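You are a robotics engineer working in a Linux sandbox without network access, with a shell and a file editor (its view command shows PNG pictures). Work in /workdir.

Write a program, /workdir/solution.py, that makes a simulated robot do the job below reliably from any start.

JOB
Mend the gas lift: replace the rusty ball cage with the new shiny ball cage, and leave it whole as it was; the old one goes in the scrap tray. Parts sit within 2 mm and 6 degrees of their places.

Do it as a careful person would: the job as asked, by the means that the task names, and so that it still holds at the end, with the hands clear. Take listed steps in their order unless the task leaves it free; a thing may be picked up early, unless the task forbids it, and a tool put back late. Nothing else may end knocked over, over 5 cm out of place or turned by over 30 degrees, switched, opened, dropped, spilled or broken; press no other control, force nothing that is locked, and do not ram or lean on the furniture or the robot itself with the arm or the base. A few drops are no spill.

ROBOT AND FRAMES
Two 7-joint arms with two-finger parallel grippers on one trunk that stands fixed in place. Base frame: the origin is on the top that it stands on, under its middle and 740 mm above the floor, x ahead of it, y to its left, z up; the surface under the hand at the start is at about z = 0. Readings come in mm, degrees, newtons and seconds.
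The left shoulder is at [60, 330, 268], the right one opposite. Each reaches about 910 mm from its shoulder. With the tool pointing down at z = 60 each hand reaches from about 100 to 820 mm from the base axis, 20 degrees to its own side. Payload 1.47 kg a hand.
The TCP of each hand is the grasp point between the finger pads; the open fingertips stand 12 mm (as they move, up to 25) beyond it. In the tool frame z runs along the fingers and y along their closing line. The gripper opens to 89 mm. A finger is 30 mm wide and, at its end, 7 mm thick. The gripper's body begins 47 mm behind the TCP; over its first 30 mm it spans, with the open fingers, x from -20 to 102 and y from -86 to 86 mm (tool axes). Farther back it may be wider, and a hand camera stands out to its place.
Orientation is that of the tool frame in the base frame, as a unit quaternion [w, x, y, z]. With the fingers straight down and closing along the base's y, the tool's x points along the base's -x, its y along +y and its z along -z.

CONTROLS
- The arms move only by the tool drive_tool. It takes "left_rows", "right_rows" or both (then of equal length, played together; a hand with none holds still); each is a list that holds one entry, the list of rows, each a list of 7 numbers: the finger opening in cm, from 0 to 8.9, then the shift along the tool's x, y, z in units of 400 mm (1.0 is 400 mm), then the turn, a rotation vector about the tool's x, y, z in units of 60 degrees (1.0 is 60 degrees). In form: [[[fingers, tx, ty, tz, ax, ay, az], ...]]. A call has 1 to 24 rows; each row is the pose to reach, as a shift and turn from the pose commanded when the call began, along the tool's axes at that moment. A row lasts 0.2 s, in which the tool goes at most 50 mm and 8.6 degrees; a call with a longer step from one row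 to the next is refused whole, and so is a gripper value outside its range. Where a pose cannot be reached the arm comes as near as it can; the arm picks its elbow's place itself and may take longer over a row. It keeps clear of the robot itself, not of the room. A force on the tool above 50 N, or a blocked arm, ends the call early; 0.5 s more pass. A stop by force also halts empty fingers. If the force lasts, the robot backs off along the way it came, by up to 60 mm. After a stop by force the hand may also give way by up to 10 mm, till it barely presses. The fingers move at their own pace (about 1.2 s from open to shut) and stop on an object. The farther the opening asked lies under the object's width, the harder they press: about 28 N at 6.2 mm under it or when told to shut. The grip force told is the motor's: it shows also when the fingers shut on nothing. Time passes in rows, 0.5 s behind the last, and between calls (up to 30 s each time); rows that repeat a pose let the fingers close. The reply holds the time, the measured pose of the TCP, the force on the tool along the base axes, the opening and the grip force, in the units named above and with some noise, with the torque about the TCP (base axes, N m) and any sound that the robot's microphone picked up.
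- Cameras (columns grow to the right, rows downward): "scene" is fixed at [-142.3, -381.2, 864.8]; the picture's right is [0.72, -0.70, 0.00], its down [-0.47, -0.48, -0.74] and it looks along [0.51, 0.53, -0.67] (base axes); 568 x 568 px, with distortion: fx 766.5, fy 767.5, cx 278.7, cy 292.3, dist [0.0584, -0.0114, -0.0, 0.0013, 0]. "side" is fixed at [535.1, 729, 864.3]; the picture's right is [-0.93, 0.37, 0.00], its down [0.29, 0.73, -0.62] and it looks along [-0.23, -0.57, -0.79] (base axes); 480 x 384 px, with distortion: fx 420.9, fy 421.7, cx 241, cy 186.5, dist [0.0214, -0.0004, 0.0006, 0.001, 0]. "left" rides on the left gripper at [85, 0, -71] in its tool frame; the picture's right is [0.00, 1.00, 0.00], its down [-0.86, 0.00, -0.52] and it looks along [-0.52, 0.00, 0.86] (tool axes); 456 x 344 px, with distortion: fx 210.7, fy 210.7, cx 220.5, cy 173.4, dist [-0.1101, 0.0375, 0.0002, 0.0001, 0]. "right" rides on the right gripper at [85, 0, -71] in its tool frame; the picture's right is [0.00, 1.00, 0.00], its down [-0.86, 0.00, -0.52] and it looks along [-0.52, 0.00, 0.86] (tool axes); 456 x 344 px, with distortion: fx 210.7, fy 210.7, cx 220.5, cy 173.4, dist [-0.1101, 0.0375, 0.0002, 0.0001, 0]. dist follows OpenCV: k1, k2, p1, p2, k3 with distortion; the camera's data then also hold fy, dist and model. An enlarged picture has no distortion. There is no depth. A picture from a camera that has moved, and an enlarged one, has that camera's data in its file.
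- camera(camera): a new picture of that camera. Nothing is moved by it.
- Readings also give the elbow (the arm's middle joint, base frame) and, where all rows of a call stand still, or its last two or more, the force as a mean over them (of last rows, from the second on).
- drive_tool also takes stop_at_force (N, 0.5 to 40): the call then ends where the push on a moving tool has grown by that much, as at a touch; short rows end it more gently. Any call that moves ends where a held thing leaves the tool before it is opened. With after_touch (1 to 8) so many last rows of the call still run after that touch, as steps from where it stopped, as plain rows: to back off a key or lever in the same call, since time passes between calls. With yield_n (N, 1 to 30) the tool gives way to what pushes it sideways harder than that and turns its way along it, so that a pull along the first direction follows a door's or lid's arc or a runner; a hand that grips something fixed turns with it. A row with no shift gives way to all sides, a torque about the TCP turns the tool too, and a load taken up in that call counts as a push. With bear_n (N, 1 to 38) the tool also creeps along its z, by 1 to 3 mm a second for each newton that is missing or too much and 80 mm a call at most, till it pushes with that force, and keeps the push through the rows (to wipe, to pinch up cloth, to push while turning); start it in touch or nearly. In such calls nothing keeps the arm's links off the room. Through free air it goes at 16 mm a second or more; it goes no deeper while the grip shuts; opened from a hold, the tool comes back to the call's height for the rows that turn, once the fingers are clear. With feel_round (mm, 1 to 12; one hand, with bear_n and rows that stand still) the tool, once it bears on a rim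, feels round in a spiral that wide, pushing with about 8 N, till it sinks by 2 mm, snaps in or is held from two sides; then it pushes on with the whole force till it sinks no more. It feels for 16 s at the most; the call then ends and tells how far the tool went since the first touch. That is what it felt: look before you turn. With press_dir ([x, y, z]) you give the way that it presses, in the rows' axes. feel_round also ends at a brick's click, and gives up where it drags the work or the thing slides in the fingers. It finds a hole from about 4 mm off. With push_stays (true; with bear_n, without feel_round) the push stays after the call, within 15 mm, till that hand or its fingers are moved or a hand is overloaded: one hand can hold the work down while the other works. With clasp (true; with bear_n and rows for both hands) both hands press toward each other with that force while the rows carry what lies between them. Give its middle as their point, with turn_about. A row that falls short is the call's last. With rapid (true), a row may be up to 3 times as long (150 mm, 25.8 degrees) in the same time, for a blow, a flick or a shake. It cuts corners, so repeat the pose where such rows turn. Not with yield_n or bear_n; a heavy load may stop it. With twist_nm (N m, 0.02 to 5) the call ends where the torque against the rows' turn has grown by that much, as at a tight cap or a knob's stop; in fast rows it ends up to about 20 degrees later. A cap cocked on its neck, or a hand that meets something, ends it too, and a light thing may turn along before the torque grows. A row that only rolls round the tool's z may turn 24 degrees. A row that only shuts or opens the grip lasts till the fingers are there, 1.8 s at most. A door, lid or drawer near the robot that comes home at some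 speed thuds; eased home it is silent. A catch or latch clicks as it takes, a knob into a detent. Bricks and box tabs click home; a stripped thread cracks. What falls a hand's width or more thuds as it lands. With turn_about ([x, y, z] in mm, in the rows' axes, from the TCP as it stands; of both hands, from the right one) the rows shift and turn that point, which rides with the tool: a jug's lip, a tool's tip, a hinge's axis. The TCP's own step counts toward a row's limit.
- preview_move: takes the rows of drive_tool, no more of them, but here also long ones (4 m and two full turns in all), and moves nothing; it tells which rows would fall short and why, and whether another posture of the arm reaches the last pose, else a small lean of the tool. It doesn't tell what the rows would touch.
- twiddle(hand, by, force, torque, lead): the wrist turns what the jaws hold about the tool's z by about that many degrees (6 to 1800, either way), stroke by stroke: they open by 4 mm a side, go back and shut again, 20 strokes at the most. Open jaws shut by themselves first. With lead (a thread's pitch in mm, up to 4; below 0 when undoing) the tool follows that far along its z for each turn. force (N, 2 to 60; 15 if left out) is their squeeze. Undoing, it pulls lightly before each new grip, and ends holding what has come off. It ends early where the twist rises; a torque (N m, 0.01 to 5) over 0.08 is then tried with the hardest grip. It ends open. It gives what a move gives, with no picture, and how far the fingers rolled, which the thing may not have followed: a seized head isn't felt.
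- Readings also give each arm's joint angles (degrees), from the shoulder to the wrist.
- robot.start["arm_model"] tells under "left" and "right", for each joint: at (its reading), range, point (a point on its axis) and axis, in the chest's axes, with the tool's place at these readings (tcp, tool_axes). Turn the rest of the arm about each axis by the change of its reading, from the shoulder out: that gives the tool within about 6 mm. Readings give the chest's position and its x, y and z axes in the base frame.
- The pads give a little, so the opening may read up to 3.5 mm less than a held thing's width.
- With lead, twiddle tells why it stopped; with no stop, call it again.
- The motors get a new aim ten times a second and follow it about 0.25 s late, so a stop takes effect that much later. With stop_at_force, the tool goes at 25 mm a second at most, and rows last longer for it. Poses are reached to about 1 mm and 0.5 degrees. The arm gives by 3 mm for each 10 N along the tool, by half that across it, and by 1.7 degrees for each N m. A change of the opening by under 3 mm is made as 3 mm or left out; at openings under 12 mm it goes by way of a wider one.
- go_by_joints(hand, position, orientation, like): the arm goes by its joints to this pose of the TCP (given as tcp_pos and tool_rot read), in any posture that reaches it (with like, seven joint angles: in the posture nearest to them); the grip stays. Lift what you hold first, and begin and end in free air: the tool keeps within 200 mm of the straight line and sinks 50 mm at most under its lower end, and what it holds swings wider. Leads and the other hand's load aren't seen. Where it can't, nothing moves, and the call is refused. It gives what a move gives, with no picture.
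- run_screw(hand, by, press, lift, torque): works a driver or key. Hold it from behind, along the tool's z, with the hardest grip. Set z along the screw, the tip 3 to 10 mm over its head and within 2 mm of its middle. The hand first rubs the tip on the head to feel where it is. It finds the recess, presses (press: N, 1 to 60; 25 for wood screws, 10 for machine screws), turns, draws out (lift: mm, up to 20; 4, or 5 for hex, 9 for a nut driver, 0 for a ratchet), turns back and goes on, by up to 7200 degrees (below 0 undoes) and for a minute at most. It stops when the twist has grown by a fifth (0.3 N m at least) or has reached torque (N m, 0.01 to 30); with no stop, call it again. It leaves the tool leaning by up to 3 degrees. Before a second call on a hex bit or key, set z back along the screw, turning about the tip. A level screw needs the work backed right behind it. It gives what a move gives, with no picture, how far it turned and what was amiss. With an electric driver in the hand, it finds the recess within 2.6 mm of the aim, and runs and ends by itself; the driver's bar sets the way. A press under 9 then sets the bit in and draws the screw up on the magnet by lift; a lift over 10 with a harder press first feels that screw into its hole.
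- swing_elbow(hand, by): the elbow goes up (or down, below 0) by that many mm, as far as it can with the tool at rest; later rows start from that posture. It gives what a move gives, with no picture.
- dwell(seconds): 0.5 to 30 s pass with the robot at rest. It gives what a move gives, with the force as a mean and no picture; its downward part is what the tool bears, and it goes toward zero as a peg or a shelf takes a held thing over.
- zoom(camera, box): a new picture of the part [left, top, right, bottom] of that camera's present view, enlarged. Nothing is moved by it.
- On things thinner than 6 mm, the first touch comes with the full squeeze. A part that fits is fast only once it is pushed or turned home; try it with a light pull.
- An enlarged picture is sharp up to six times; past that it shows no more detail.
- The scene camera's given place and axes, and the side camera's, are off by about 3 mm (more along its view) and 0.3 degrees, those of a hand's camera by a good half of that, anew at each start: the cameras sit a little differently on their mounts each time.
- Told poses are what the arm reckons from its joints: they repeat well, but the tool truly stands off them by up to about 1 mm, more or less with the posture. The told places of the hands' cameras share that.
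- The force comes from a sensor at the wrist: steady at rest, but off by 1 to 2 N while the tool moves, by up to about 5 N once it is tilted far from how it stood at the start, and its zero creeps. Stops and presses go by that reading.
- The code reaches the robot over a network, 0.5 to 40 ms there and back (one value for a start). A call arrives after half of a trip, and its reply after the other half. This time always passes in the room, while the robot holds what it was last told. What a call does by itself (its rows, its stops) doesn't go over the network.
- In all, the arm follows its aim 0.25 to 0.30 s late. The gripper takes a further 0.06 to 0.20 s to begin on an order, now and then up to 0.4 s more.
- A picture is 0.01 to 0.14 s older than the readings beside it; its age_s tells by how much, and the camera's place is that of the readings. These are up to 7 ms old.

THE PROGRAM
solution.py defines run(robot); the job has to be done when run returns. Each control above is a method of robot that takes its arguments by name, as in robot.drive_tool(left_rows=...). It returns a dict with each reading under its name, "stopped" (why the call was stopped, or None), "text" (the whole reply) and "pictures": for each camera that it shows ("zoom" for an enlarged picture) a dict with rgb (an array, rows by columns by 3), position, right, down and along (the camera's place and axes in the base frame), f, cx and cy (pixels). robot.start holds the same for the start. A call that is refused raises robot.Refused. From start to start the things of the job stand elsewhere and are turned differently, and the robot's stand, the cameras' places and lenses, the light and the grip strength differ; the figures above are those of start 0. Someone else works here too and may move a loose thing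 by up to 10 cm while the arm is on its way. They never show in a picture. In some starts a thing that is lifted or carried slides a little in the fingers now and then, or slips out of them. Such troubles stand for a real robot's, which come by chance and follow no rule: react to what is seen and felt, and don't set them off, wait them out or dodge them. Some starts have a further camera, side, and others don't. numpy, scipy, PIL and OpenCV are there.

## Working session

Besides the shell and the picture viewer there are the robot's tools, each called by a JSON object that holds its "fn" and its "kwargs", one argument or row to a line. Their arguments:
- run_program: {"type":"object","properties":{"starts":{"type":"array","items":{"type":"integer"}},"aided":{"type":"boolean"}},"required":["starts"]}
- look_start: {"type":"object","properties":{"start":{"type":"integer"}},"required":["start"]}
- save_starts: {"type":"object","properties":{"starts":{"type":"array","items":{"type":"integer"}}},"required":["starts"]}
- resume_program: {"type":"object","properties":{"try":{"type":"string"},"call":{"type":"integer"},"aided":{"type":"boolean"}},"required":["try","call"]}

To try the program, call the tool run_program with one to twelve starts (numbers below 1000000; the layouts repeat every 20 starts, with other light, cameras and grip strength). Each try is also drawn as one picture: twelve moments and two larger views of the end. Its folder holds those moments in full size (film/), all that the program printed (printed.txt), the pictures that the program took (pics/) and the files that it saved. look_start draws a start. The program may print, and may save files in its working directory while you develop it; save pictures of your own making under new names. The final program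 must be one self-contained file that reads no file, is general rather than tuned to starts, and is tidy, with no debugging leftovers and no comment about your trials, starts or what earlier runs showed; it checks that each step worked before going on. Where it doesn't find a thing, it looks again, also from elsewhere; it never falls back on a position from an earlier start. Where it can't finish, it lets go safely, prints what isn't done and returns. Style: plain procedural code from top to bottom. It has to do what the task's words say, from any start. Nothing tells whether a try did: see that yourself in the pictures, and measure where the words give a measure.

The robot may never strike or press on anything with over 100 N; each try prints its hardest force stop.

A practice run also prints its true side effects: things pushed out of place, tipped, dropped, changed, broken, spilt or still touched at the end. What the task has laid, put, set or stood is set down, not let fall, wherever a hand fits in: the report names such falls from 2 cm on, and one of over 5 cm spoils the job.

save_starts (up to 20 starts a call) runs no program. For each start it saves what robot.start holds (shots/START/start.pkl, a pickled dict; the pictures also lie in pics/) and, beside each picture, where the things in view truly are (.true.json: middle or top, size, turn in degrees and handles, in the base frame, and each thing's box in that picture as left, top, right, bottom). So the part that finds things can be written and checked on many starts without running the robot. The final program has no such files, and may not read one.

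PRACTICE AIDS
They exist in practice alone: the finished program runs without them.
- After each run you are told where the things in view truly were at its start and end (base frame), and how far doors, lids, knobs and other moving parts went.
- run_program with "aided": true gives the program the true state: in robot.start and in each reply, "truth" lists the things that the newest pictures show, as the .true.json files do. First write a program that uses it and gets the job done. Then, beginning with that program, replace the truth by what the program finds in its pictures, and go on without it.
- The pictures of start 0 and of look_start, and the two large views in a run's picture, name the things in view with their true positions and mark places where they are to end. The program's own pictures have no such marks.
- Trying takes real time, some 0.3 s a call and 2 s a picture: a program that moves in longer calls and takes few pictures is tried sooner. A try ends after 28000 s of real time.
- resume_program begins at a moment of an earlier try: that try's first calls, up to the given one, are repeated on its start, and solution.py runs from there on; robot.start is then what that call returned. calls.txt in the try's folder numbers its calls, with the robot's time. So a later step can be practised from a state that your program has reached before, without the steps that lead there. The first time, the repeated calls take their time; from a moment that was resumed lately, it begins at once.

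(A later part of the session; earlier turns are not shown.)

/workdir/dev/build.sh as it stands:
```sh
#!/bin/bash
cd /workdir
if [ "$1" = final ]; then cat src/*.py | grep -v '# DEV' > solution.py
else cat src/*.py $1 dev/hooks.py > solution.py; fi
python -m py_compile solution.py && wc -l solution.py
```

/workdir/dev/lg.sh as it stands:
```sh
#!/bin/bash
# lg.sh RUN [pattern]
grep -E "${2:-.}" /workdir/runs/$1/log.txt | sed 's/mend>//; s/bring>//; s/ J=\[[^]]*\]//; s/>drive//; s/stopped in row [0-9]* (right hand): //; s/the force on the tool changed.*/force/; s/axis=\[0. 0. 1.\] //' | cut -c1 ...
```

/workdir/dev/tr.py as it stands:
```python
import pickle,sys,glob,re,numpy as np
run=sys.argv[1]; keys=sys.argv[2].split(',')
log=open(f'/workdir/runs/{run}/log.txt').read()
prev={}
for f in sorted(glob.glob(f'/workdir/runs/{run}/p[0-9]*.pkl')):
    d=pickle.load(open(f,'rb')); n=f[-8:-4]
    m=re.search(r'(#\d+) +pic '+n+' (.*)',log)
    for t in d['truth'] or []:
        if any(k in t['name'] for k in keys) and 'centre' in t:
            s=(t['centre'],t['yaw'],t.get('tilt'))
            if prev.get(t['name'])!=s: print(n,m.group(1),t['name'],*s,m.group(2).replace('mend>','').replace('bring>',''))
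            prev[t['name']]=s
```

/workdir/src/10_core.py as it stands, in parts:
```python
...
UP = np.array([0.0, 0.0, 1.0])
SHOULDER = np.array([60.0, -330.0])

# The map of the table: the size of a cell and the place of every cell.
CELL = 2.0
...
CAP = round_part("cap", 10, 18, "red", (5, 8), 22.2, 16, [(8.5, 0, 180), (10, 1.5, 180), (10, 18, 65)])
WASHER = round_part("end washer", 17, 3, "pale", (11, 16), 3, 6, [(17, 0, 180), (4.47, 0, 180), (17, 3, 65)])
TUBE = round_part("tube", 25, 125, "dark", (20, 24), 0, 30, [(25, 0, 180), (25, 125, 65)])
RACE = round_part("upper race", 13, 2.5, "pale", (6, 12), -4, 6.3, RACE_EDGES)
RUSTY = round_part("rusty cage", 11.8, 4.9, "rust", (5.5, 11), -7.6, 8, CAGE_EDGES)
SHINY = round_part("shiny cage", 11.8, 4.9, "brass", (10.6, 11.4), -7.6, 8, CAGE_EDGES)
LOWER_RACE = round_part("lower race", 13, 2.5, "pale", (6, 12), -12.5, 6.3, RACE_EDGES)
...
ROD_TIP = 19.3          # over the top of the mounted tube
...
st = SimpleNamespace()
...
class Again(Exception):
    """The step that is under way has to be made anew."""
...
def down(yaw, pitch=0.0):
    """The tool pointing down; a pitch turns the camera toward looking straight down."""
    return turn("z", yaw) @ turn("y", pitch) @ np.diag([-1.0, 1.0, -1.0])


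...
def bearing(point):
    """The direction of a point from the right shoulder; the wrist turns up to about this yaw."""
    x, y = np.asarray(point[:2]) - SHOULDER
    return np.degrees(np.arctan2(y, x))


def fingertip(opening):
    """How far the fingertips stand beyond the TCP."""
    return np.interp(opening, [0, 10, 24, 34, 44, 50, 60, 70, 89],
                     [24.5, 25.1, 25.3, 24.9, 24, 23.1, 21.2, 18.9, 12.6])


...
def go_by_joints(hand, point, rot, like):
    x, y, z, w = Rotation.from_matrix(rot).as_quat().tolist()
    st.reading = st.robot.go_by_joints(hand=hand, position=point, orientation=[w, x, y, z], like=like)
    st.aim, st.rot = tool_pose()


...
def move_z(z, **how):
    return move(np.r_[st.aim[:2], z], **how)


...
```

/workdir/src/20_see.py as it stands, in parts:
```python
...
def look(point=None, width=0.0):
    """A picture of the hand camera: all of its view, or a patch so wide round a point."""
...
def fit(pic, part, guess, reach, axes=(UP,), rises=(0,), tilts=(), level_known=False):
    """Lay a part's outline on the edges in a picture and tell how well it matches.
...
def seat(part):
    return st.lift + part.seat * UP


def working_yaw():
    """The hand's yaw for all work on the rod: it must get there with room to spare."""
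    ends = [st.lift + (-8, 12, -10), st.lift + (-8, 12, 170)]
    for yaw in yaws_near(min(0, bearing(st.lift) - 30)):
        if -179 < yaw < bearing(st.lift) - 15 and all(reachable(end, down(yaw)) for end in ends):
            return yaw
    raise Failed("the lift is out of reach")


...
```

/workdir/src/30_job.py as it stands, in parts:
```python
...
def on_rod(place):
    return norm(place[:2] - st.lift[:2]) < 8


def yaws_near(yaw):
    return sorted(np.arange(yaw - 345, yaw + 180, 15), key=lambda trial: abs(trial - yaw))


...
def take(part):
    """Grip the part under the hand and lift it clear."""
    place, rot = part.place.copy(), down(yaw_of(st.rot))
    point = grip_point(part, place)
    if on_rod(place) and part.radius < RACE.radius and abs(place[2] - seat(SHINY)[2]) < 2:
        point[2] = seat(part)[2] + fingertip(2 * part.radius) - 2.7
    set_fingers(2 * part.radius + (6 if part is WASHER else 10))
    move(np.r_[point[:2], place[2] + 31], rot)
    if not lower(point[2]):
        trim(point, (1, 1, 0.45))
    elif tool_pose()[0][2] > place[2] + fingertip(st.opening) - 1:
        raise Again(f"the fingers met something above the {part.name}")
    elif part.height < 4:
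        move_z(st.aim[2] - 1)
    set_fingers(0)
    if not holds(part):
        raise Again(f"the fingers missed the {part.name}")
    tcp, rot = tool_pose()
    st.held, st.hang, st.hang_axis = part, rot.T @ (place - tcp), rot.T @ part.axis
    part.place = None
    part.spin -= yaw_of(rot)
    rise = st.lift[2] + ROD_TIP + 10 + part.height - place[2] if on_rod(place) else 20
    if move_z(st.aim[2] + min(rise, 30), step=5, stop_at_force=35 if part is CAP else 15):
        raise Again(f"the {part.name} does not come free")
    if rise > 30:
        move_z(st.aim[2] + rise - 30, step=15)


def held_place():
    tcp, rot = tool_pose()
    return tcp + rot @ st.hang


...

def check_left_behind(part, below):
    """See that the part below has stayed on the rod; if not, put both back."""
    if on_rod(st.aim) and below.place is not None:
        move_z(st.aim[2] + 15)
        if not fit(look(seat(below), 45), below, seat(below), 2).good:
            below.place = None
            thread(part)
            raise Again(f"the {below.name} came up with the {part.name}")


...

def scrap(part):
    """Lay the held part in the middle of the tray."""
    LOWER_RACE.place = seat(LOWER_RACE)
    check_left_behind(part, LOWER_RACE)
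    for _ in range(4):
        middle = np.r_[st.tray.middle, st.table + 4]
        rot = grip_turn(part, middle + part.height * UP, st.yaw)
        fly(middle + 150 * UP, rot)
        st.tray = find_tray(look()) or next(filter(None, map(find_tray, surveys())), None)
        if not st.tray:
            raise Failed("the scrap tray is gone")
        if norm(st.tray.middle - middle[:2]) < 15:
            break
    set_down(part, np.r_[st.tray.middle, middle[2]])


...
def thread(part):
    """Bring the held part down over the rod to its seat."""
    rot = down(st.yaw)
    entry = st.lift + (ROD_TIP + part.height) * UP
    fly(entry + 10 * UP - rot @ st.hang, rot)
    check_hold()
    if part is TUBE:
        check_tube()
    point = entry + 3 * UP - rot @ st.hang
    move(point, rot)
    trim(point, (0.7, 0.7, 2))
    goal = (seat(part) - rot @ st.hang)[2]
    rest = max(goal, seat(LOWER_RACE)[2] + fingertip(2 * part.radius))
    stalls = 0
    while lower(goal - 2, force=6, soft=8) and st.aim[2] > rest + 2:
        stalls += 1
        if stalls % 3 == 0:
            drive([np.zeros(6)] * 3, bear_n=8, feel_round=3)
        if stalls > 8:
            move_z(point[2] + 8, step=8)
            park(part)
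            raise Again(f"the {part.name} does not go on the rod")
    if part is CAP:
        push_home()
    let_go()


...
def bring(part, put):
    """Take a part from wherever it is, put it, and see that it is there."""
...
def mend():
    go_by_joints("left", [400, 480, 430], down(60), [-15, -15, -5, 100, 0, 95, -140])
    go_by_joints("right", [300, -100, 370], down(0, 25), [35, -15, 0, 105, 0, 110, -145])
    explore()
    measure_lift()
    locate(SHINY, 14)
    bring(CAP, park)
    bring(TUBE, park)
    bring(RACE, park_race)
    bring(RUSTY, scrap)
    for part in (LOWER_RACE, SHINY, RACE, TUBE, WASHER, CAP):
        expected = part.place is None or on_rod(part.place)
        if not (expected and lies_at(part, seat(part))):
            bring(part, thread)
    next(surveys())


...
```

```bash
cd /workdir; dev/lg.sh 013_start8 . 170 | sed -n '/^#5[0-9] /,/^#68 /p' | grep -v FIT | head -24; echo; dev/lg.sh 013_start7 . 170 | sed -n '/^#5[5-9] /,/^#67 /p' | head -20; echo;  dev/lg.sh 013_start1 . 170 | sed -n '/^#18[5-9] /,/^#198 /p'; echo; dev/lg.sh 013_start1 . 170 | sed -n '/^#28[0-9] /,/^#305 /p'
```

```text
#50 [52.5] lies_at>inspect>fly r p=[269.3, -0.5, 77.5] ypr=[0.1 0.2 0.1] F=[-0.2, -0.1, 0.0] g=30.0/0.1
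#51   pic p010 lies_at>inspect
   PUT cap [270.2   -0.06  17.94] [270.04   0.13  17.03]
#52 [54.5] locate>inspect>fly>move_z r p=[270.0, -1.3, 224.8] ypr=[0.1 0.2 0.2] F=[-0.2, -0.2, 0.0] g=30.0/0.0
#53 [56.1] locate>inspect>fly r p=[376.9, -1.6, 228.8] ypr=[0.1 0.2 0.1] F=[-0.2, -0.2, 0.0] g=30.0/0.1
#54   pic p011 locate>inspect
#55 [57.5] take>set_fingers r p=[376.7, -1.6, 228.8] ypr=[0.1 0.2 0.1] F=[-0.3, -0.3, 0.0] g=60.1/0.1
#56 [58.5] take r p=[376.0, -1.2, 199.5] ypr=[0.1 0.2 0.1] F=[-0.2, 0.1, 0.2] g=60.1/0.1
#57 [60.7] take>lower>move_z r p=[376.4, -1.1, 167.5] ypr=[0.1 0.2 0.1] F=[-0.2, 0.0, 0.3] g=60.1/0.0
#58 [62.6] take>lower>move_z r p=[376.9, -1.1, 162.1] ypr=[0.1 0.2 0.1] F=[-0.2, -0.2, 0.1] g=60.1/0.2
#59 [63.6] take>trim r p=[376.2, 0.0, 162.2] ypr=[0.1 0.2 0.1] F=[-0.2, 0.2, 0.2] g=60.1/0.1
#60 [65.5] take>set_fingers r p=[376.3, -0.1, 162.1] ypr=[0.1 0.2 0.1] F=[-0.1, 0.0, 0.1] g=50.2/28.1
#61 [67.7] take>move_z r p=[376.4, -0.1, 192.4] ypr=[0.1 0.2 0.1] F=[-0.2, -0.1, -3.2] g=50.2/28.0
#62 [70.2] take>move_z r p=[376.9, -0.2, 316.8] ypr=[0.1 0.2 0.1] F=[-0.1, -0.1, -2.8] g=50.2/27.8
#65 [71.4] park>set_down>fly>move_z r p=[376.8, -0.1, 317.6] ypr=[0.1 0.2 0.1] F=[-0.4, 0.0, -2.7] g=50.2/27.4
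#66 [73.2] park>set_down>fly r p=[321.0, 108.1, 318.2] ypr=[0.1 0.1 0.1] F=[-0.3, -0.2, -2.8] g=50.2/27.4
#67 [75.2] park>set_down>fly r p=[320.4, 108.7, 143.2] ypr=[0.1 0.1 0.1] F=[-0.2, -0.1, -2.7] g=49.5/26.5
#68   pic p012 park>set_down>check_hold

#55 [58.4] take>set_fingers r p=[374.3, 49.3, 229.2] ypr=[0.1 0.1 0.1] F=[-0.1, -0.2, -0.2] g=60.0/0.0
#56 [59.3] take r p=[374.1, 49.8, 200.7] ypr=[0.1 0.1 0.1] F=[0.1, 0.0, -0.3] g=60.0/0.1
#57 [61.5] take>lower>move_z r p=[373.5, 49.4, 168.6] ypr=[0.1 0.1 0.1] F=[0.0, 0.2, -0.1] g=60.0/0.1
#58 [63.5] take>lower>move_z r p=[373.7, 49.5, 162.5] ypr=[0.1 0.1 0.1] F=[-0.1, -0.3, -0.1] g=60.0/0.1
#59 [65.2] take>set_fingers r p=[373.8, 49.6, 162.6] ypr=[ 0.1 -0.   0.2] F=[-0.1, -0.1, 0.0] g=49.9/27.4
#60 [67.3] take>move_z r p=[373.3, 49.2, 193.0] ypr=[0.1 0.1 0.1] F=[-0.4, 0.0, -3.1] g=49.9/27.3
#61 [69.9] take>move_z r p=[373.6, 49.7, 317.2] ypr=[ 0.1 -0.1 -0.3] F=[-0.2, 0.0, -3.4] g=49.9/27.9
#64 [71.1] park>set_down>fly>move_z r p=[373.5, 49.8, 318.1] ypr=[ 0.1 -0.1 -0.3] F=[-0.1, 0.1, -3.1] g=49.9/27.6
#65 [72.6] park>set_down>fly r p=[328.2, 160.2, 317.8] ypr=[ 0.1 -0.1 -0.3] F=[-0.3, 0.0, -2.9] g=49.9/27.7
#66 [74.6] park>set_down>fly r p=[329.3, 159.4, 141.8] ypr=[ 0.1 -0.2 -0. ] F=[-0.3, -0.4, -3.2] g=49.9/27.4
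#67   pic p012 park>set_down>check_hold

#186 [214.0] locate>inspect>fly r p=[318.7, 210.5, 224.9] ypr=[-0.2  0.1  0.3] F=[0.0, -0.1, 0.2] g=35.7/0.1
#187 [215.2] locate>inspect>fly r p=[319.3, 210.5, 184.6] ypr=[-0.2  0.1  0.3] F=[0.4, 0.0, 0.0] g=35.7/0.0
#188   pic p031 locate>inspect
   FIT p031 tube guess=[319.56 210.3  124.3 ] got=[319.5  210.33 123.87] sharp=0.96 col=1.00
#189 [216.9] take>set_fingers r p=[319.3, 210.5, 184.8] ypr=[-0.2  0.1  0.3] F=[0.4, -0.1, 0.0] g=59.6/0.0
#190 [217.9] take r p=[319.2, 209.7, 154.7] ypr=[-0.2  0.1  0.3] F=[0.1, 0.0, 0.1] g=59.6/0.1
#191 [220.1] take>lower>move_z r p=[318.6, 210.2, 123.2] ypr=[-0.2  0.1  0.3] F=[0.1, -0.1, 0.2] g=59.6/0.0
#192 [221.9] take>lower>move_z r p=[318.8, 210.7, 117.0] ypr=[-0.2  0.1  0.3] F=[0.1, 0.1, 0.3] g=59.6/0.1
#193 [223.8] take>set_fingers r p=[318.9, 210.5, 117.1] ypr=[-0.2  0.1  0.5] F=[0.0, -0.4, 0.4] g=50.0/27.0
#194 [225.6] take>move_z r p=[318.7, 210.7, 137.1] ypr=[-0.2  0.1  0.5] F=[0.0, -0.2, -3.2] g=50.0/27.8
#195 [227.8] thread>fly>move_z r p=[318.6, 209.5, 318.9] ypr=[-0.2  0.1  0.5] F=[0.0, -0.3, -2.8] g=50.0/27.6
#196 [229.7] thread>fly r p=[372.3, 99.4, 317.8] ypr=[-0.1  0.1  0.3] F=[0.0, 0.1, -2.8] g=50.0/27.4
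#197 [230.7] thread>fly r p=[372.3, 99.2, 316.7] ypr=[-0.1  0.1  0.3] F=[0.0, 0.1, -2.7] g=50.0/27.5
#198   pic p032 thread>check_hold

#280 [322.4] take>lower>move_z r p=[269.3, 99.0, 39.6] ypr=[ 0.2  0.1 -0.2] F=[0.3, -0.1, 0.4] g=39.7/0.0
#281 [323.6] take>set_fingers r p=[269.3, 99.0, 39.6] ypr=[ 0.2  0.1 -0.2] F=[0.4, -0.1, 0.4] g=33.6/27.4
#282 [325.4] take>move_z r p=[269.6, 99.4, 59.3] ypr=[ 0.3  0.1 -0.2] F=[0.2, 0.3, 0.2] g=33.2/27.3
#283 [327.4] thread>fly>move_z r p=[269.3, 99.2, 224.7] ypr=[ 0.3  0.1 -0.2] F=[0.2, 0.1, 0.1] g=33.2/28.1
#284 [329.1] thread>fly r p=[372.4, 99.6, 224.2] ypr=[ 0.2  0.1 -0.2] F=[0.4, 0.0, 0.4] g=33.2/27.9
#285 [330.1] thread>fly r p=[372.5, 100.1, 220.7] ypr=[ 0.2  0.1 -0.2] F=[0.5, 0.1, 0.1] g=33.2/27.7
#286   pic p046 thread>check_hold
   FIT p046 end washer guess=[373.3  100.2  201.64] got=[373.51  99.93 200.79] axis=[-0.01 -0.    1.  ] sharp=0.82 col=1.00
   hang end washer [-0.84  0.17 19.06] -> [-1.05 -0.1  19.91] axis [ 0.01 -0.   -1.  ]
#287 [331.4] thread r p=[371.7, 101.0, 214.2] ypr=[ 0.3  0.1 -0.2] F=[0.3, 0.0, 0.4] g=33.2/27.4
#288 [332.4] thread>trim r p=[372.6, 100.3, 214.1] ypr=[ 0.2  0.1 -0.2] F=[0.2, 0.1, 0.3] g=33.2/28.2
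#289 [333.9] thread>lower>move_z r p=[372.6, 99.8, 197.7] ypr=[ 0.2  0.1 -0.2] F=[0.4, 0.4, 0.4] g=33.2/27.6
#290 [336.1] thread>lower>move_z r p=[372.7, 100.5, 194.3] ypr=[ 0.3  0.1 -0.2] F=[0.2, -0.3, 1.4] g=33.2/28.1 STOP force
#291 [337.4] thread>lower>move_z r p=[372.7, 100.5, 194.3] ypr=[ 0.2  0.1 -0.2] F=[0.3, -0.2, 1.3] g=33.2/28.1 STOP force
#292 [338.8] thread>lower>move_z r p=[372.7, 100.6, 194.3] ypr=[ 0.2  0.1 -0.2] F=[0.3, -0.4, 1.3] g=33.2/28.3 STOP force
#293 [356.0] thread r p=[372.9, 99.5, 194.3] ypr=[ 1.9 -0.2  0.3] F=[1.9, 5.6, 6.7] g=33.2/28.3 >> the right tool went since the first touch: [0.1, -1.3, 0.0]
#294 [357.5] thread>lower>move_z r p=[372.7, 99.5, 194.4] ypr=[ 1.9 -0.2  0.3] F=[0.1, -0.1, 1.0] g=33.2/28.1 STOP force
#295 [359.0] thread>lower>move_z r p=[372.9, 99.6, 194.4] ypr=[ 1.9 -0.2  0.3] F=[0.3, 0.0, 1.0] g=33.2/27.7 STOP force
#296 [360.6] thread>lower>move_z r p=[372.9, 99.6, 194.4] ypr=[ 1.9 -0.2  0.3] F=[0.4, -0.1, 1.1] g=33.2/28.1 STOP force
#297 [377.8] thread r p=[372.6, 100.5, 194.2] ypr=[0.2 0.  0. ] F=[3.0, -8.0, 10.1] g=33.2/28.1 >> the right tool went since the first touch: [-0.6, 0.9, -0.1]
#298 [379.3] thread>lower>move_z r p=[372.6, 100.4, 194.2] ypr=[-0.2  0.   0. ] F=[0.2, -0.8, 1.7] g=33.2/27.5 STOP force
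#299 [380.9] thread>lower>move_z r p=[372.6, 100.4, 194.2] ypr=[-0.2  0.   0. ] F=[0.5, -0.2, 1.2] g=33.2/27.5 STOP force
#300 [382.4] thread>lower>move_z r p=[372.6, 100.4, 194.2] ypr=[-0.2  0.   0. ] F=[0.5, -0.1, 1.1] g=33.2/27.8 STOP force
#301 [395.2] thread r p=[372.2, 100.8, 194.5] ypr=[-0.9 -0.1 -0.7] F=[0.1, -0.5, 1.5] g=33.2/28.0 STOP it sank and bears again, or is held from two sides; the com >> the 
#302 [396.8] thread>move_z r p=[371.7, 101.2, 222.3] ypr=[-0.9 -0.1 -0.7] F=[0.6, -0.2, 0.4] g=33.2/27.8
#305 [398.1] thread>park>set_down>fly>move_z r p=[371.4, 100.9, 225.3] ypr=[-0.9 -0.1 -0.7] F=[0.3, -0.3, 0.3] g=33.2/27.9
```

```bash
cd /workdir
python - <<'E'
p='src/20_see.py'; s=open(p).read()
s=s.replace('''    ends = [st.lift + (-8, 12, -10), st.lift + (-8, 12, 170)]
    for yaw in yaws_near(min(0, bearing(st.lift) - 30)):
''','''    if norm(st.lift[:2] - SHOULDER * (1, -1)) < 230:
        go_by_joints("left", LEFT_REST, down(60), [58, -38, -50, 99, -29, 106, -114])
    ends = [st.lift + (-8, 12, -10), st.lift + (-8, 12, 170)]
    for yaw in yaws_near(-7.5):
''')
open(p,'w').write(s)
p='src/10_core.py'; s=open(p).read()
s=s.replace('''SHOULDER = np.array([60.0, -330.0])
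''','''SHOULDER = np.array([60.0, -330.0])
LEFT_REST = [400, 480, 430]
''')
s=s.replace('(11, 16), 3, 6, [','(11, 16), 3, 5, [')
open(p,'w').write(s)
p='src/30_job.py'; s=open(p).read()
s=s.replace('go_by_joints("left", [400, 480, 430],','go_by_joints("left", LEFT_REST,')
s=s.replace('''    if on_rod(place) and part.radius < RACE.radius and abs(place[2] - seat(SHINY)[2]) < 2:
        point[2] = seat(part)[2] + fingertip(2 * part.radius) - 2.7
''','''    if on_rod(place) and part in (RUSTY, SHINY):
        point[2] += part.depth - 3
''')
s=s.replace('''    rise = st.lift[2] + ROD_TIP + 10 + part.height - place[2] if on_rod(place) else 20
    if move_z(st.aim[2] + min(rise, 30), step=5, stop_at_force=35 if part is CAP else 15):
        raise Again(f"the {part.name} does not come free")
    if rise > 30:
        move_z(st.aim[2] + rise - 30, step=15)
''','''    if move_z(st.aim[2] + 24, step=5, stop_at_force=35 if part is CAP else 15):
        raise Again(f"the {part.name} does not come free")
    if on_rod(place):
        below = RUSTY if part is RACE else LOWER_RACE
        if part in (RACE, RUSTY) and below.place is not None and on_rod(below.place):
            if fit(look(below.place, 45), below, below.place, 2).sharp < 0.5:
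                move_z(tcp[2] + 1, step=5)
                raise Again(f"the {below.name} came up with the {part.name}")
        move_z(st.aim[2] + max(0, st.lift[2] + ROD_TIP + 10 + part.height - held_place()[2]), step=15)
''')
a=s.index('def check_left_behind'); b=s.index('def scrap')
s=s[:a]+s[b:]
s=s.replace('''    LOWER_RACE.place = seat(LOWER_RACE)
    check_left_behind(part, LOWER_RACE)
''','')
s=s.replace('bring(RACE, park_race)','bring(RACE, park_on_cap)')
s=s.replace('''    rest = max(goal, seat(LOWER_RACE)[2] + fingertip(2 * part.radius))
''','''    rest = max(goal, seat(TUBE if part is WASHER else LOWER_RACE)[2] + fingertip(2 * part.radius))
''')
open(p,'w').write(s)
E
dev/build.sh
```

```text
936 solution.py
```

{"fn": "run_program", "kwargs": {
  "starts": [15,13,14,16,17,18,19,10,5,2,20,29],
  "aided": true
}}

```text
start 15: the program ran to its end; ended at 325 s after 280 calls; force stops 0; side effects: none; picture: runs/025_start15/film.png
truly, at the start (base frame, mm): shiny ball cage middle [105.0, 70.0, 25.0], turned -90.0 degrees; lift tube middle [175.0, 200.0, 107.0], turned -90.0 degrees; end washer middle [175.0, 200.0, 171.0], turned -90.0 degrees; retaining cap middle [175.0, 200.0, 183.0], turned -90.0 degrees; scrap tray top [137.0, -79.0, 4.0], turned -80.0 degrees; leaflet middle [435.0, 214.0, 133.0], turned -83.0 degrees
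truly, at the end (base frame, mm): shiny ball cage middle [175.0, 200.0, 160.0], turned -85.0 degrees; lift tube middle [175.0, 199.0, 107.0], turned -90.0 degrees; end washer middle [175.0, 200.0, 171.0], turned -90.0 degrees; retaining cap middle [175.0, 200.0, 183.0], turned -89.0 degrees; rusty ball cage middle [140.0, -82.0, 7.0], turned -85.0 degrees; scrap tray top [137.0, -79.0, 4.0], turned -80.0 degrees; scrap tray middle [137.0, -79.0, 13.0], turned -80.0 degrees; sticky notes middle [465.0, -250.0, 5.0], turned -98.0 degrees; leaflet middle [435.0, 214.0, 133.0], turned -83.0 degrees
Once more: the fingers missed the rusty cage.
Once more: the fingers missed the rusty cage.
Once more: the lower race came up with the rusty cage.
Once more: the lower race came up with the rusty cage.
Done.

start 13: the program ran to its end; ended at 89 s after 243 calls; force stops 0; side effects: none; picture: runs/025_start13/film.png
truly, at the start (base frame, mm): shiny ball cage middle [305.0, -30.0, 25.0], turned -90.0 degrees; lift tube middle [375.0, 100.0, 107.0], turned -90.0 degrees; end washer middle [375.0, 100.0, 171.0], turned -90.0 degrees; retaining cap middle [375.0, 100.0, 183.0], turned -90.0 degrees; scrap tray top [240.0, -183.0, 4.0], turned -87.0 degrees
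truly, at the end (base frame, mm): shiny ball cage middle [305.0, -30.0, 25.0], turned -90.0 degrees; lift tube middle [375.0, 100.0, 107.0], turned -90.0 degrees; end washer middle [375.0, 100.0, 171.0], turned -90.0 degrees; retaining cap middle [150.0, 303.0, 10.0], turned 118.0 degrees; scrap tray top [240.0, -183.0, 4.0], turned -87.0 degrees; scrap tray middle [240.0, -183.0, 13.0], turned -87.0 degrees
Once more: the cap slipped out of the fingers.
Once more: the hand cannot get at the place of the cap.
Once more: the hand cannot get at the place of the cap.
Once more: the hand cannot get at the place of the cap.
Once more: the hand cannot get at the place of the cap.
Once more: the hand cannot get at the place of the cap.
Once more: the hand cannot get at the place of the cap.
Once more: the hand cannot get at the place of the cap.
Not done: the cap could not be put in its place

start 14: the program ran to its end; ended at 301 s after 274 calls; force stops 0; side effects: none; picture: runs/025_start14/film.png
truly, at the start (base frame, mm): shiny ball cage middle [305.0, -80.0, 25.0], turned -90.0 degrees; lift tube middle [375.0, 50.0, 107.0], turned -90.0 degrees; end washer middle [375.0, 50.0, 171.0], turned -90.0 degrees; retaining cap middle [375.0, 50.0, 183.0], turned -90.0 degrees; scrap tray top [322.0, -239.0, 4.0], turned -116.0 degrees; leaflet middle [642.0, 130.0, 133.0], turned -100.0 degrees
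truly, at the end (base frame, mm): shiny ball cage middle [375.0, 50.0, 160.0], turned -89.0 degrees; lift tube middle [375.0, 51.0, 107.0], turned -89.0 degrees; end washer middle [375.0, 50.0, 171.0], turned -89.0 degrees; retaining cap middle [375.0, 50.0, 183.0], turned -89.0 degrees; rusty ball cage middle [325.0, -241.0, 7.0], turned -84.0 degrees; scrap tray top [323.0, -239.0, 4.0], turned -116.0 degrees; scrap tray middle [323.0, -239.0, 13.0], turned -116.0 degrees
Once more: the lower race came up with the rusty cage.
Once more: the lower race came up with the rusty cage.
Once more: the lower race came up with the rusty cage.
Done.

start 16: the program ran to its end; ended at 280 s after 244 calls; force stops 0; side effects: none; picture: runs/025_start16/film.png
truly, at the start (base frame, mm): shiny ball cage middle [255.0, 20.0, 25.0], turned -90.0 degrees; lift tube middle [325.0, 150.0, 107.0], turned -90.0 degrees; end washer middle [325.0, 150.0, 171.0], turned -90.0 degrees; retaining cap middle [325.0, 150.0, 183.0], turned -90.0 degrees; scrap tray top [307.0, -127.0, 4.0], turned -119.0 degrees; leaflet middle [589.0, 111.0, 133.0], turned -101.0 degrees
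truly, at the end (base frame, mm): shiny ball cage middle [325.0, 150.0, 160.0], turned -88.0 degrees; lift tube middle [325.0, 150.0, 107.0], turned -86.0 degrees; end washer middle [325.0, 150.0, 171.0], turned -87.0 degrees; retaining cap middle [325.0, 150.0, 183.0], turned -89.0 degrees; rusty ball cage middle [310.0, -129.0, 7.0], turned -86.0 degrees; scrap tray top [307.0, -127.0, 4.0], turned -119.0 degrees; scrap tray middle [307.0, -127.0, 13.0], turned -119.0 degrees
Once more: the lower race came up with the rusty cage.
Done.

start 17: the program ran to its end; ended at 293 s after 264 calls; force stops 0; side effects: none; picture: runs/025_start17/film.png
truly, at the start (base frame, mm): shiny ball cage middle [305.0, -130.0, 25.0], turned -90.0 degrees; lift tube middle [375.0, 0.0, 107.0], turned -90.0 degrees; end washer middle [375.0, 0.0, 171.0], turned -90.0 degrees; retaining cap middle [375.0, 0.0, 183.0], turned -90.0 degrees; scrap tray top [273.0, -277.0, 4.0], turned -89.0 degrees; scrap tray middle [273.0, -277.0, 13.0], turned -89.0 degrees; leaflet middle [582.0, 122.0, 133.0], turned -93.0 degrees
truly, at the end (base frame, mm): shiny ball cage middle [375.0, 0.0, 160.0], turned -88.0 degrees; lift tube middle [375.0, 0.0, 107.0], turned -89.0 degrees; end washer middle [375.0, 0.0, 171.0], turned -89.0 degrees; retaining cap middle [375.0, 0.0, 183.0], turned -89.0 degrees; rusty ball cage middle [275.0, -277.0, 7.0], turned -85.0 degrees; scrap tray top [273.0, -277.0, 4.0], turned -89.0 degrees; scrap tray middle [273.0, -277.0, 13.0], turned -89.0 degrees
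Once more: the lower race came up with the rusty cage.
Once more: the lower race came up with the rusty cage.
Done.

start 18: the program ran to its end; ended at 260 s after 234 calls; force stops 0; side effects: none; picture: runs/025_start18/film.png
truly, at the start (base frame, mm): shiny ball cage middle [255.0, -80.0, 25.0], turned -90.0 degrees; lift tube middle [325.0, 50.0, 107.0], turned -90.0 degrees; end washer middle [325.0, 50.0, 171.0], turned -90.0 degrees; retaining cap middle [325.0, 50.0, 183.0], turned -90.0 degrees; scrap tray top [426.0, -216.0, 4.0], turned -117.0 degrees; leaflet middle [481.0, 162.0, 133.0], turned -89.0 degrees; scrap tray middle [426.0, -216.0, 13.0], turned -117.0 degrees
truly, at the end (base frame, mm): shiny ball cage middle [325.0, 50.0, 160.0], turned -90.0 degrees; lift tube middle [325.0, 49.0, 107.0], turned -90.0 degrees; end washer middle [325.0, 50.0, 171.0], turned -90.0 degrees; retaining cap middle [325.0, 50.0, 183.0], turned -86.0 degrees; rusty ball cage middle [430.0, -219.0, 7.0], turned -90.0 degrees; scrap tray top [426.0, -216.0, 4.0], turned -117.0 degrees; scrap tray middle [426.0, -216.0, 13.0], turned -117.0 degrees; leaflet middle [481.0, 162.0, 133.0], turned -89.0 degrees
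Done.

start 19: the program ran to its end; ended at 78 s after 108 calls; force stops 0; side effects: gl tube is still touched; picture: runs/025_start19/film.png
truly, at the start (base frame, mm): shiny ball cage middle [205.0, 70.0, 25.0], turned -90.0 degrees; lift tube middle [275.0, 200.0, 107.0], turned -90.0 degrees; end washer middle [275.0, 200.0, 171.0], turned -90.0 degrees; retaining cap middle [275.0, 200.0, 183.0], turned -90.0 degrees; scrap tray top [266.0, -63.0, 4.0], turned -99.0 degrees; leaflet middle [508.0, 150.0, 133.0], turned -88.0 degrees
truly, at the end (base frame, mm): rubber buffer middle [275.0, 200.0, 145.0], turned -90.0 degrees; bearing race middle [275.0, 200.0, 156.0], turned -90.0 degrees; shiny ball cage middle [205.0, 70.0, 25.0], turned -90.0 degrees; bearing race middle [275.0, 200.0, 164.0], turned -90.0 degrees; lift tube middle [275.0, 199.0, 261.0], turned -90.0 degrees; end washer middle [275.0, 200.0, 325.0], turned -90.0 degrees; retaining cap middle [349.0, 120.0, 9.0], turned -89.0 degrees; rusty ball cage middle [275.0, 200.0, 160.0], turned -90.0 degrees; scrap tray top [266.0, -63.0, 4.0], turned -99.0 degrees; leaflet middle [508.0, 150.0, 133.0], turned -88.0 degrees; scrap tray middle [266.0, -63.0, 13.0], turned -99.0 degrees
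Not done: there is no room for the tube

start 10: the program ran to its end; ended at 307 s after 288 calls; force stops 0; side effects: none; picture: runs/025_start10/film.png
truly, at the start (base frame, mm): shiny ball cage middle [205.0, 70.0, 25.0], turned -90.0 degrees; lift tube middle [275.0, 200.0, 107.0], turned -90.0 degrees; end washer middle [275.0, 200.0, 171.0], turned -90.0 degrees; retaining cap middle [275.0, 200.0, 183.0], turned -90.0 degrees; scrap tray top [175.0, -66.0, 4.0], turned -118.0 degrees; leaflet middle [535.0, 210.0, 133.0], turned -81.0 degrees
truly, at the end (base frame, mm): shiny ball cage middle [275.0, 200.0, 160.0], turned -83.0 degrees; lift tube middle [275.0, 200.0, 107.0], turned -87.0 degrees; end washer middle [275.0, 200.0, 171.0], turned -87.0 degrees; retaining cap middle [350.0, 120.0, 9.0], turned -90.0 degrees; rusty ball cage middle [178.0, -70.0, 7.0], turned -81.0 degrees; scrap tray top [175.0, -66.0, 4.0], turned -118.0 degrees; sticky notes middle [565.0, -250.0, 5.0], turned -98.0 degrees
Once more: the lower race came up with the rusty cage.
Not done: the tube was not found

start 5: the program ran to its end; ended at 281 s after 249 calls; force stops 0; side effects: none; picture: runs/025_start5/film.png
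truly, at the start (base frame, mm): shiny ball cage middle [305.0, -130.0, 25.0], turned -90.0 degrees; lift tube middle [375.0, 0.0, 107.0], turned -90.0 degrees; end washer middle [375.0, 0.0, 171.0], turned -90.0 degrees; retaining cap middle [375.0, 0.0, 183.0], turned -90.0 degrees; scrap tray top [481.0, -171.0, 4.0], turned -94.0 degrees; leaflet middle [556.0, 127.0, 133.0], turned -93.0 degrees; scrap tray middle [481.0, -171.0, 13.0], turned -94.0 degrees
truly, at the end (base frame, mm): shiny ball cage middle [375.0, 0.0, 160.0], turned -88.0 degrees; lift tube middle [375.0, -1.0, 107.0], turned -89.0 degrees; end washer middle [375.0, -1.0, 171.0], turned -89.0 degrees; retaining cap middle [375.0, 0.0, 183.0], turned -89.0 degrees; rusty ball cage middle [484.0, -172.0, 7.0], turned -86.0 degrees; scrap tray top [481.0, -171.0, 4.0], turned -94.0 degrees; scrap tray middle [481.0, -171.0, 13.0], turned -94.0 degrees; leaflet middle [556.0, 127.0, 133.0], turned -93.0 degrees
Once more: the lower race came up with the rusty cage.
Done.

start 2: the program ran to its end; ended at 265 s after 237 calls; force stops 0; side effects: none; picture: runs/025_start2/film.png
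truly, at the start (base frame, mm): shiny ball cage middle [205.0, -80.0, 25.0], turned -90.0 degrees; lift tube middle [275.0, 50.0, 107.0], turned -90.0 degrees; end washer middle [275.0, 50.0, 171.0], turned -90.0 degrees; retaining cap middle [275.0, 50.0, 183.0], turned -90.0 degrees; scrap tray top [247.0, -244.0, 4.0], turned -66.0 degrees; leaflet middle [536.0, 104.0, 133.0], turned -83.0 degrees; scrap tray middle [247.0, -244.0, 13.0], turned -66.0 degrees
truly, at the end (base frame, mm): shiny ball cage middle [275.0, 49.0, 160.0], turned -85.0 degrees; lift tube middle [275.0, 50.0, 107.0], turned -90.0 degrees; end washer middle [275.0, 50.0, 171.0], turned -90.0 degrees; retaining cap middle [275.0, 50.0, 183.0], turned -89.0 degrees; rusty ball cage middle [248.0, -249.0, 7.0], turned -89.0 degrees; scrap tray top [247.0, -244.0, 4.0], turned -66.0 degrees; scrap tray middle [247.0, -244.0, 13.0], turned -66.0 degrees; leaflet middle [536.0, 104.0, 133.0], turned -83.0 degrees; pen pot middle [595.0, 540.0, 49.0], turned -90.0 degrees
Done.

start 20: the program ran to its end; ended at 270 s after 250 calls; force stops 0; side effects: gl washer on the floor; picture: runs/025_start20/film.png
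truly, at the start (base frame, mm): shiny ball cage middle [305.0, 20.0, 25.0], turned -90.0 degrees; lift tube middle [375.0, 150.0, 107.0], turned -90.0 degrees; end washer middle [375.0, 150.0, 171.0], turned -90.0 degrees; retaining cap middle [375.0, 150.0, 183.0], turned -90.0 degrees; scrap tray top [425.0, -164.0, 4.0], turned -92.0 degrees; leaflet middle [638.0, 270.0, 133.0], turned -97.0 degrees
truly, at the end (base frame, mm): rubber buffer middle [374.0, 150.0, 145.0], turned -83.0 degrees; bearing race middle [374.0, 150.0, 156.0], turned -83.0 degrees; shiny ball cage middle [375.0, 150.0, 160.0], turned -80.0 degrees; bearing race middle [375.0, 150.0, 165.0], turned -79.0 degrees; lift tube middle [479.0, 83.0, 25.0], turned -132.0 degrees; end washer middle [31.0, -369.0, -738.0], turned -174.0 degrees; retaining cap middle [270.0, 150.0, 9.0], turned -89.0 degrees; rusty ball cage middle [429.0, -166.0, 7.0], turned -82.0 degrees; scrap tray top [425.0, -164.0, 4.0], turned -92.0 degrees
Not done: the tube was not found

start 29: the program ran to its end; ended at 286 s after 251 calls; force stops 0; side effects: none; picture: runs/025_start29/film.png
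truly, at the start (base frame, mm): shiny ball cage middle [305.0, -130.0, 25.0], turned -90.0 degrees; lift tube middle [375.0, 0.0, 107.0], turned -90.0 degrees; end washer middle [375.0, 0.0, 171.0], turned -90.0 degrees; retaining cap middle [375.0, 0.0, 183.0], turned -90.0 degrees; scrap tray top [180.0, -41.0, 4.0], turned -23.0 degrees; leaflet middle [566.0, 82.0, 133.0], turned -95.0 degrees
truly, at the end (base frame, mm): shiny ball cage middle [375.0, 0.0, 160.0], turned -90.0 degrees; lift tube middle [375.0, 0.0, 107.0], turned -90.0 degrees; end washer middle [375.0, 0.0, 171.0], turned -90.0 degrees; retaining cap middle [375.0, 0.0, 183.0], turned -90.0 degrees; rusty ball cage middle [181.0, -43.0, 7.0], turned -85.0 degrees; scrap tray top [180.0, -41.0, 4.0], turned -23.0 degrees; scrap tray middle [180.0, -41.0, 13.0], turned -23.0 degrees; leaflet middle [566.0, 82.0, 133.0], turned -95.0 degrees
Once more: the lower race came up with the rusty cage.
Done.
```

```bash
cd /workdir; dev/lg.sh 025_start13 . 200 | grep -v preview | sed -n '/take>set_fingers/,$p' | head -22; echo; dev/lg.sh 025_start20 . 200 | grep -v preview | sed -n '/FIT p03[01] tube/,$p' | head -50
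```

```text
#32 [33.4] take>set_fingers r p=[374.8, 98.0, 251.5] ypr=[-7.7 -0.1 -0.2] F=[-0.2, 0.4, -0.1] g=29.4/0.0
#33 [34.4] take r p=[373.6, 98.2, 222.1] ypr=[-7.7 -0.  -0.3] F=[0.0, 0.3, -0.1] g=29.4/0.0
#34 [35.9] take>lower>move_z r p=[374.3, 98.3, 206.8] ypr=[-7.7 -0.1 -0.2] F=[-0.1, 0.3, 0.0] g=29.4/0.0
#35 [37.7] take>lower>move_z r p=[374.3, 98.5, 200.1] ypr=[-7.7 -0.  -0.3] F=[0.1, 0.4, -0.1] g=29.4/0.1
#36 [38.8] take>set_fingers r p=[374.4, 100.0, 201.3] ypr=[-7.7 -0.2  0. ] F=[1.3, 4.2, -0.3] g=19.5/27.9
#37 [40.6] take>move_z r p=[374.4, 98.1, 224.6] ypr=[-7.7 -0.  -0.3] F=[0.0, 0.5, -0.4] g=19.5/27.9 >> heard: pop
#38 [41.5] take>move_z r p=[374.1, 98.0, 226.4] ypr=[-7.7 -0.1 -0.2] F=[-0.1, 0.2, -0.2] g=19.5/28.2
#41 [42.8] park>set_down>fly>move_z r p=[373.9, 98.0, 228.3] ypr=[-7.7 -0.1 -0.2] F=[-0.1, 0.3, -0.2] g=19.5/27.9
#42 [44.3] park>set_down>fly r p=[270.5, 101.2, 227.6] ypr=[-7.7 -0.1 -0.3] F=[0.0, 0.5, -0.2] g=0.0/14.8 STOP the held thing left the tool; the commanded pose is now the >> heard: thud
AGAIN the cap slipped out of the fingers
#43 [45.7] let_go>set_fingers r p=[270.6, 101.1, 227.5] ypr=[-7.7 -0.1 -0.3] F=[-0.1, 0.5, 0.0] g=30.1/0.1
#44 [47.0] let_go>move_z r p=[271.0, 101.2, 267.9] ypr=[-7.7 -0.1 -0.2] F=[-0.1, 0.4, -0.2] g=30.1/0.1
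#46 [48.0] locate>inspect>fly r p=[270.4, 99.1, 277.5] ypr=[-7.7  0.   0.1] F=[-0.1, 0.5, -0.1] g=30.1/0.0
#47   pic p009 locate>inspect
   FIT p009 cap guess=[270.18  99.59 217.58] got=[267.9  104.58 215.68] sharp=0.36 col=0.00
#49 [50.7] locate>search>surveys>fly r p=[300.0, -99.9, 369.6] ypr=[ 0.2 25.1  0.2] F=[0.0, 0.1, 0.4] g=30.1/0.0
#50   pic p010 locate>search>surveys
#51   pic p011 locate>search>sightings
   FIT p011 cap guess=[150. 296.  18.] got=[151.34 292.56  26.92] sharp=0.66 col=0.76
#52   pic p012 locate>search>sightings
   FIT p012 cap guess=[720. 506.  18.] got=[719.75 491.74  19.53] sharp=0.02 col=0.00
#53   pic p013 locate>search>sightings

   FIT p031 tube guess=[469.5   60.34 123.77] got=[469.8   60.45 124.09] sharp=0.98 col=1.00
#184 [204.9] take>set_fingers r p=[469.5, 60.6, 183.9] ypr=[-7.3  0.   0.1] F=[0.1, -0.1, -0.1] g=59.6/0.0
#185 [205.9] take r p=[469.4, 60.8, 154.7] ypr=[-7.3  0.1 -0. ] F=[0.1, -0.4, -0.4] g=59.6/0.0
#186 [208.0] take>lower>move_z r p=[470.1, 60.1, 122.7] ypr=[-7.3  0.1 -0. ] F=[0.1, -0.4, -0.1] g=59.6/0.0
#187 [209.8] take>lower>move_z r p=[470.1, 60.2, 117.3] ypr=[-7.3  0.   0.1] F=[0.3, -0.3, -0.1] g=59.6/0.0
#188 [211.7] take>set_fingers r p=[470.2, 60.3, 117.5] ypr=[-7.3  0.   0. ] F=[0.6, -0.2, 0.1] g=49.7/27.4
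#189 [214.1] take>move_z r p=[470.5, 60.5, 142.4] ypr=[-7.3  0.   0.2] F=[1.0, 0.7, 2.3] g=49.2/27.5
#190 [216.1] thread>fly>move_z r p=[469.7, 60.5, 319.1] ypr=[-7.3  0.   0.1] F=[0.2, -0.3, -2.8] g=49.2/27.2
#191 [217.8] thread>fly r p=[375.3, 149.3, 317.8] ypr=[-7.3 -0.2  0.1] F=[1.4, -0.3, -2.9] g=48.8/27.3
#192 [218.8] thread>fly r p=[375.5, 149.2, 316.7] ypr=[-7.3 -0.1  0.1] F=[1.0, -0.1, -2.3] g=48.8/27.3
#193   pic p032 thread>check_hold
   FIT p032 tube guess=[375.09 149.33 323.29] got=[372.57 154.36 324.7 ] axis=[-0.01 -0.    1.  ] sharp=0.25 col=0.46
#194   pic p033 thread>check_tube
   FIT p033 end washer guess=[375.09 149.33 326.29] got=[368.73 147.51 325.39] sharp=0.19 col=0.74
   washer off [-6.36 -1.82 -0.9 ] spin -0.16149912645685216
#195 [220.2] thread r p=[375.1, 149.3, 311.0] ypr=[-7.3 -0.2  0.2] F=[1.3, -0.3, -0.3] g=48.8/27.6
#196 [221.4] thread>lower>move_z r p=[375.1, 149.4, 311.0] ypr=[-7.5  0.   0. ] F=[0.6, -0.8, -2.0] g=48.8/27.8 STOP force
#197 [222.5] thread>lower>move_z r p=[375.3, 149.3, 311.0] ypr=[-7.5  0.   0. ] F=[0.8, -0.8, -1.9] g=48.8/27.8 STOP force
#198 [223.6] thread>lower>move_z r p=[375.6, 149.3, 311.0] ypr=[-7.5  0.   0. ] F=[0.6, -0.9, -1.7] g=48.8/27.6 STOP force
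#199 [236.8] thread r p=[395.0, 145.6, 231.4] ypr=[-7.8 -3.2  3.1] F=[1.9, -0.7, -2.6] g=48.8/27.8 >> the right tool went since the first touch: [19.3, -3.7, -79.5] | heard: thud, thud
#200 [238.3] thread>lower>move_z r p=[399.6, 144.8, 219.8] ypr=[-7.8 -3.6  3.2] F=[1.1, -0.6, -2.9] g=48.8/27.9 STOP force
#201 [240.1] thread>lower>move_z r p=[404.7, 144.1, 205.0] ypr=[-8.1 -4.1  3.6] F=[1.5, -0.8, -3.1] g=48.8/27.3 STOP force
#202 [242.4] thread>lower>move_z r p=[408.5, 142.8, 171.1] ypr=[-8.4 -4.6  3.7] F=[5.5, -2.0, -0.3] g=48.8/27.3
#203 [244.6] thread>lower>move_z r p=[409.7, 142.3, 163.4] ypr=[-8.7 -4.7  3.8] F=[7.0, -1.2, 0.2] g=48.8/27.6
#204 [246.2] thread>let_go>set_fingers r p=[409.7, 142.2, 163.4] ypr=[-8.7 -4.7  3.8] F=[0.2, -0.2, 0.1] g=59.6/0.1
#205 [247.5] thread>let_go>move_z r p=[404.1, 143.9, 200.7] ypr=[-8.1 -4.   3.7] F=[0.3, -0.5, -0.2] g=59.6/0.0
#207 [248.5] lies_at>inspect>fly r p=[408.0, 142.0, 230.2] ypr=[-7.5  0.   0. ] F=[-0.1, -0.4, -0.1] g=59.6/0.1
#208   pic p034 lies_at>inspect
   FIT p034 tube guess=[408.71 142.1  169.92] got=[404.81 141.2  168.57] sharp=0.18 col=0.49
   PUT tube [408.71 142.1  169.92] None
#210 [249.8] locate>inspect>fly r p=[408.1, 142.0, 230.0] ypr=[-7.5  0.   0. ] F=[0.1, -0.2, -0.2] g=59.6/0.0
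#211   pic p035 locate>inspect
   FIT p035 tube guess=[408.71 142.1  169.92] got=[404.52 142.42 169.28] sharp=0.14 col=0.57
#213 [253.1] locate>search>surveys>fly r p=[299.1, -100.3, 370.0] ypr=[-0.2 24.8 -0.2] F=[-0.1, -0.2, -1.0] g=59.6/0.1
#214   pic p036 locate>search>surveys
#215   pic p037 locate>search>sightings
   FIT p037 tube guess=[ 104. -568.  125.] got=[ 124.76 -514.85  155.81] sharp=0.18 col=0.00
#216   pic p038 locate>search>sightings
   FIT p038 tube guess=[ 82. -18. 125.] got=[ 84.28 -16.26 156.21] sharp=0.28 col=0.42
#217   pic p039 locate>search>sightings
   FIT p039 tube guess=[ 22. -34. 125.] got=[ 24.42 -24.96 118.1 ] sharp=0.31 col=0.68
#218   pic p040 locate>search>sightings
   FIT p040 tube guess=[  64. -474.  125.] got=[  66.1  -461.56  126.87] sharp=0.21 col=0.01
#219   pic p041 locate>search>sightings
   FIT p041 tube guess=[444. 492. 125.] got=[454.92 487.46 125.9 ] sharp=0.00 col=0.00
#220   pic p042 locate>search>sightings
   FIT p042 tube guess=[ 380. -236.  125.] got=[ 381.7  -241.03  125.8 ] sharp=0.23 col=0.50
#222 [257.4] locate>search>surveys>fly r p=[299.2, 130.4, 369.7] ypr=[-0.2 24.8 -0.2] F=[0.0, -0.6, -0.8] g=59.6/0.0
#223   pic p043 locate>search>surveys
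#224   pic p044 locate>search>sightings
```

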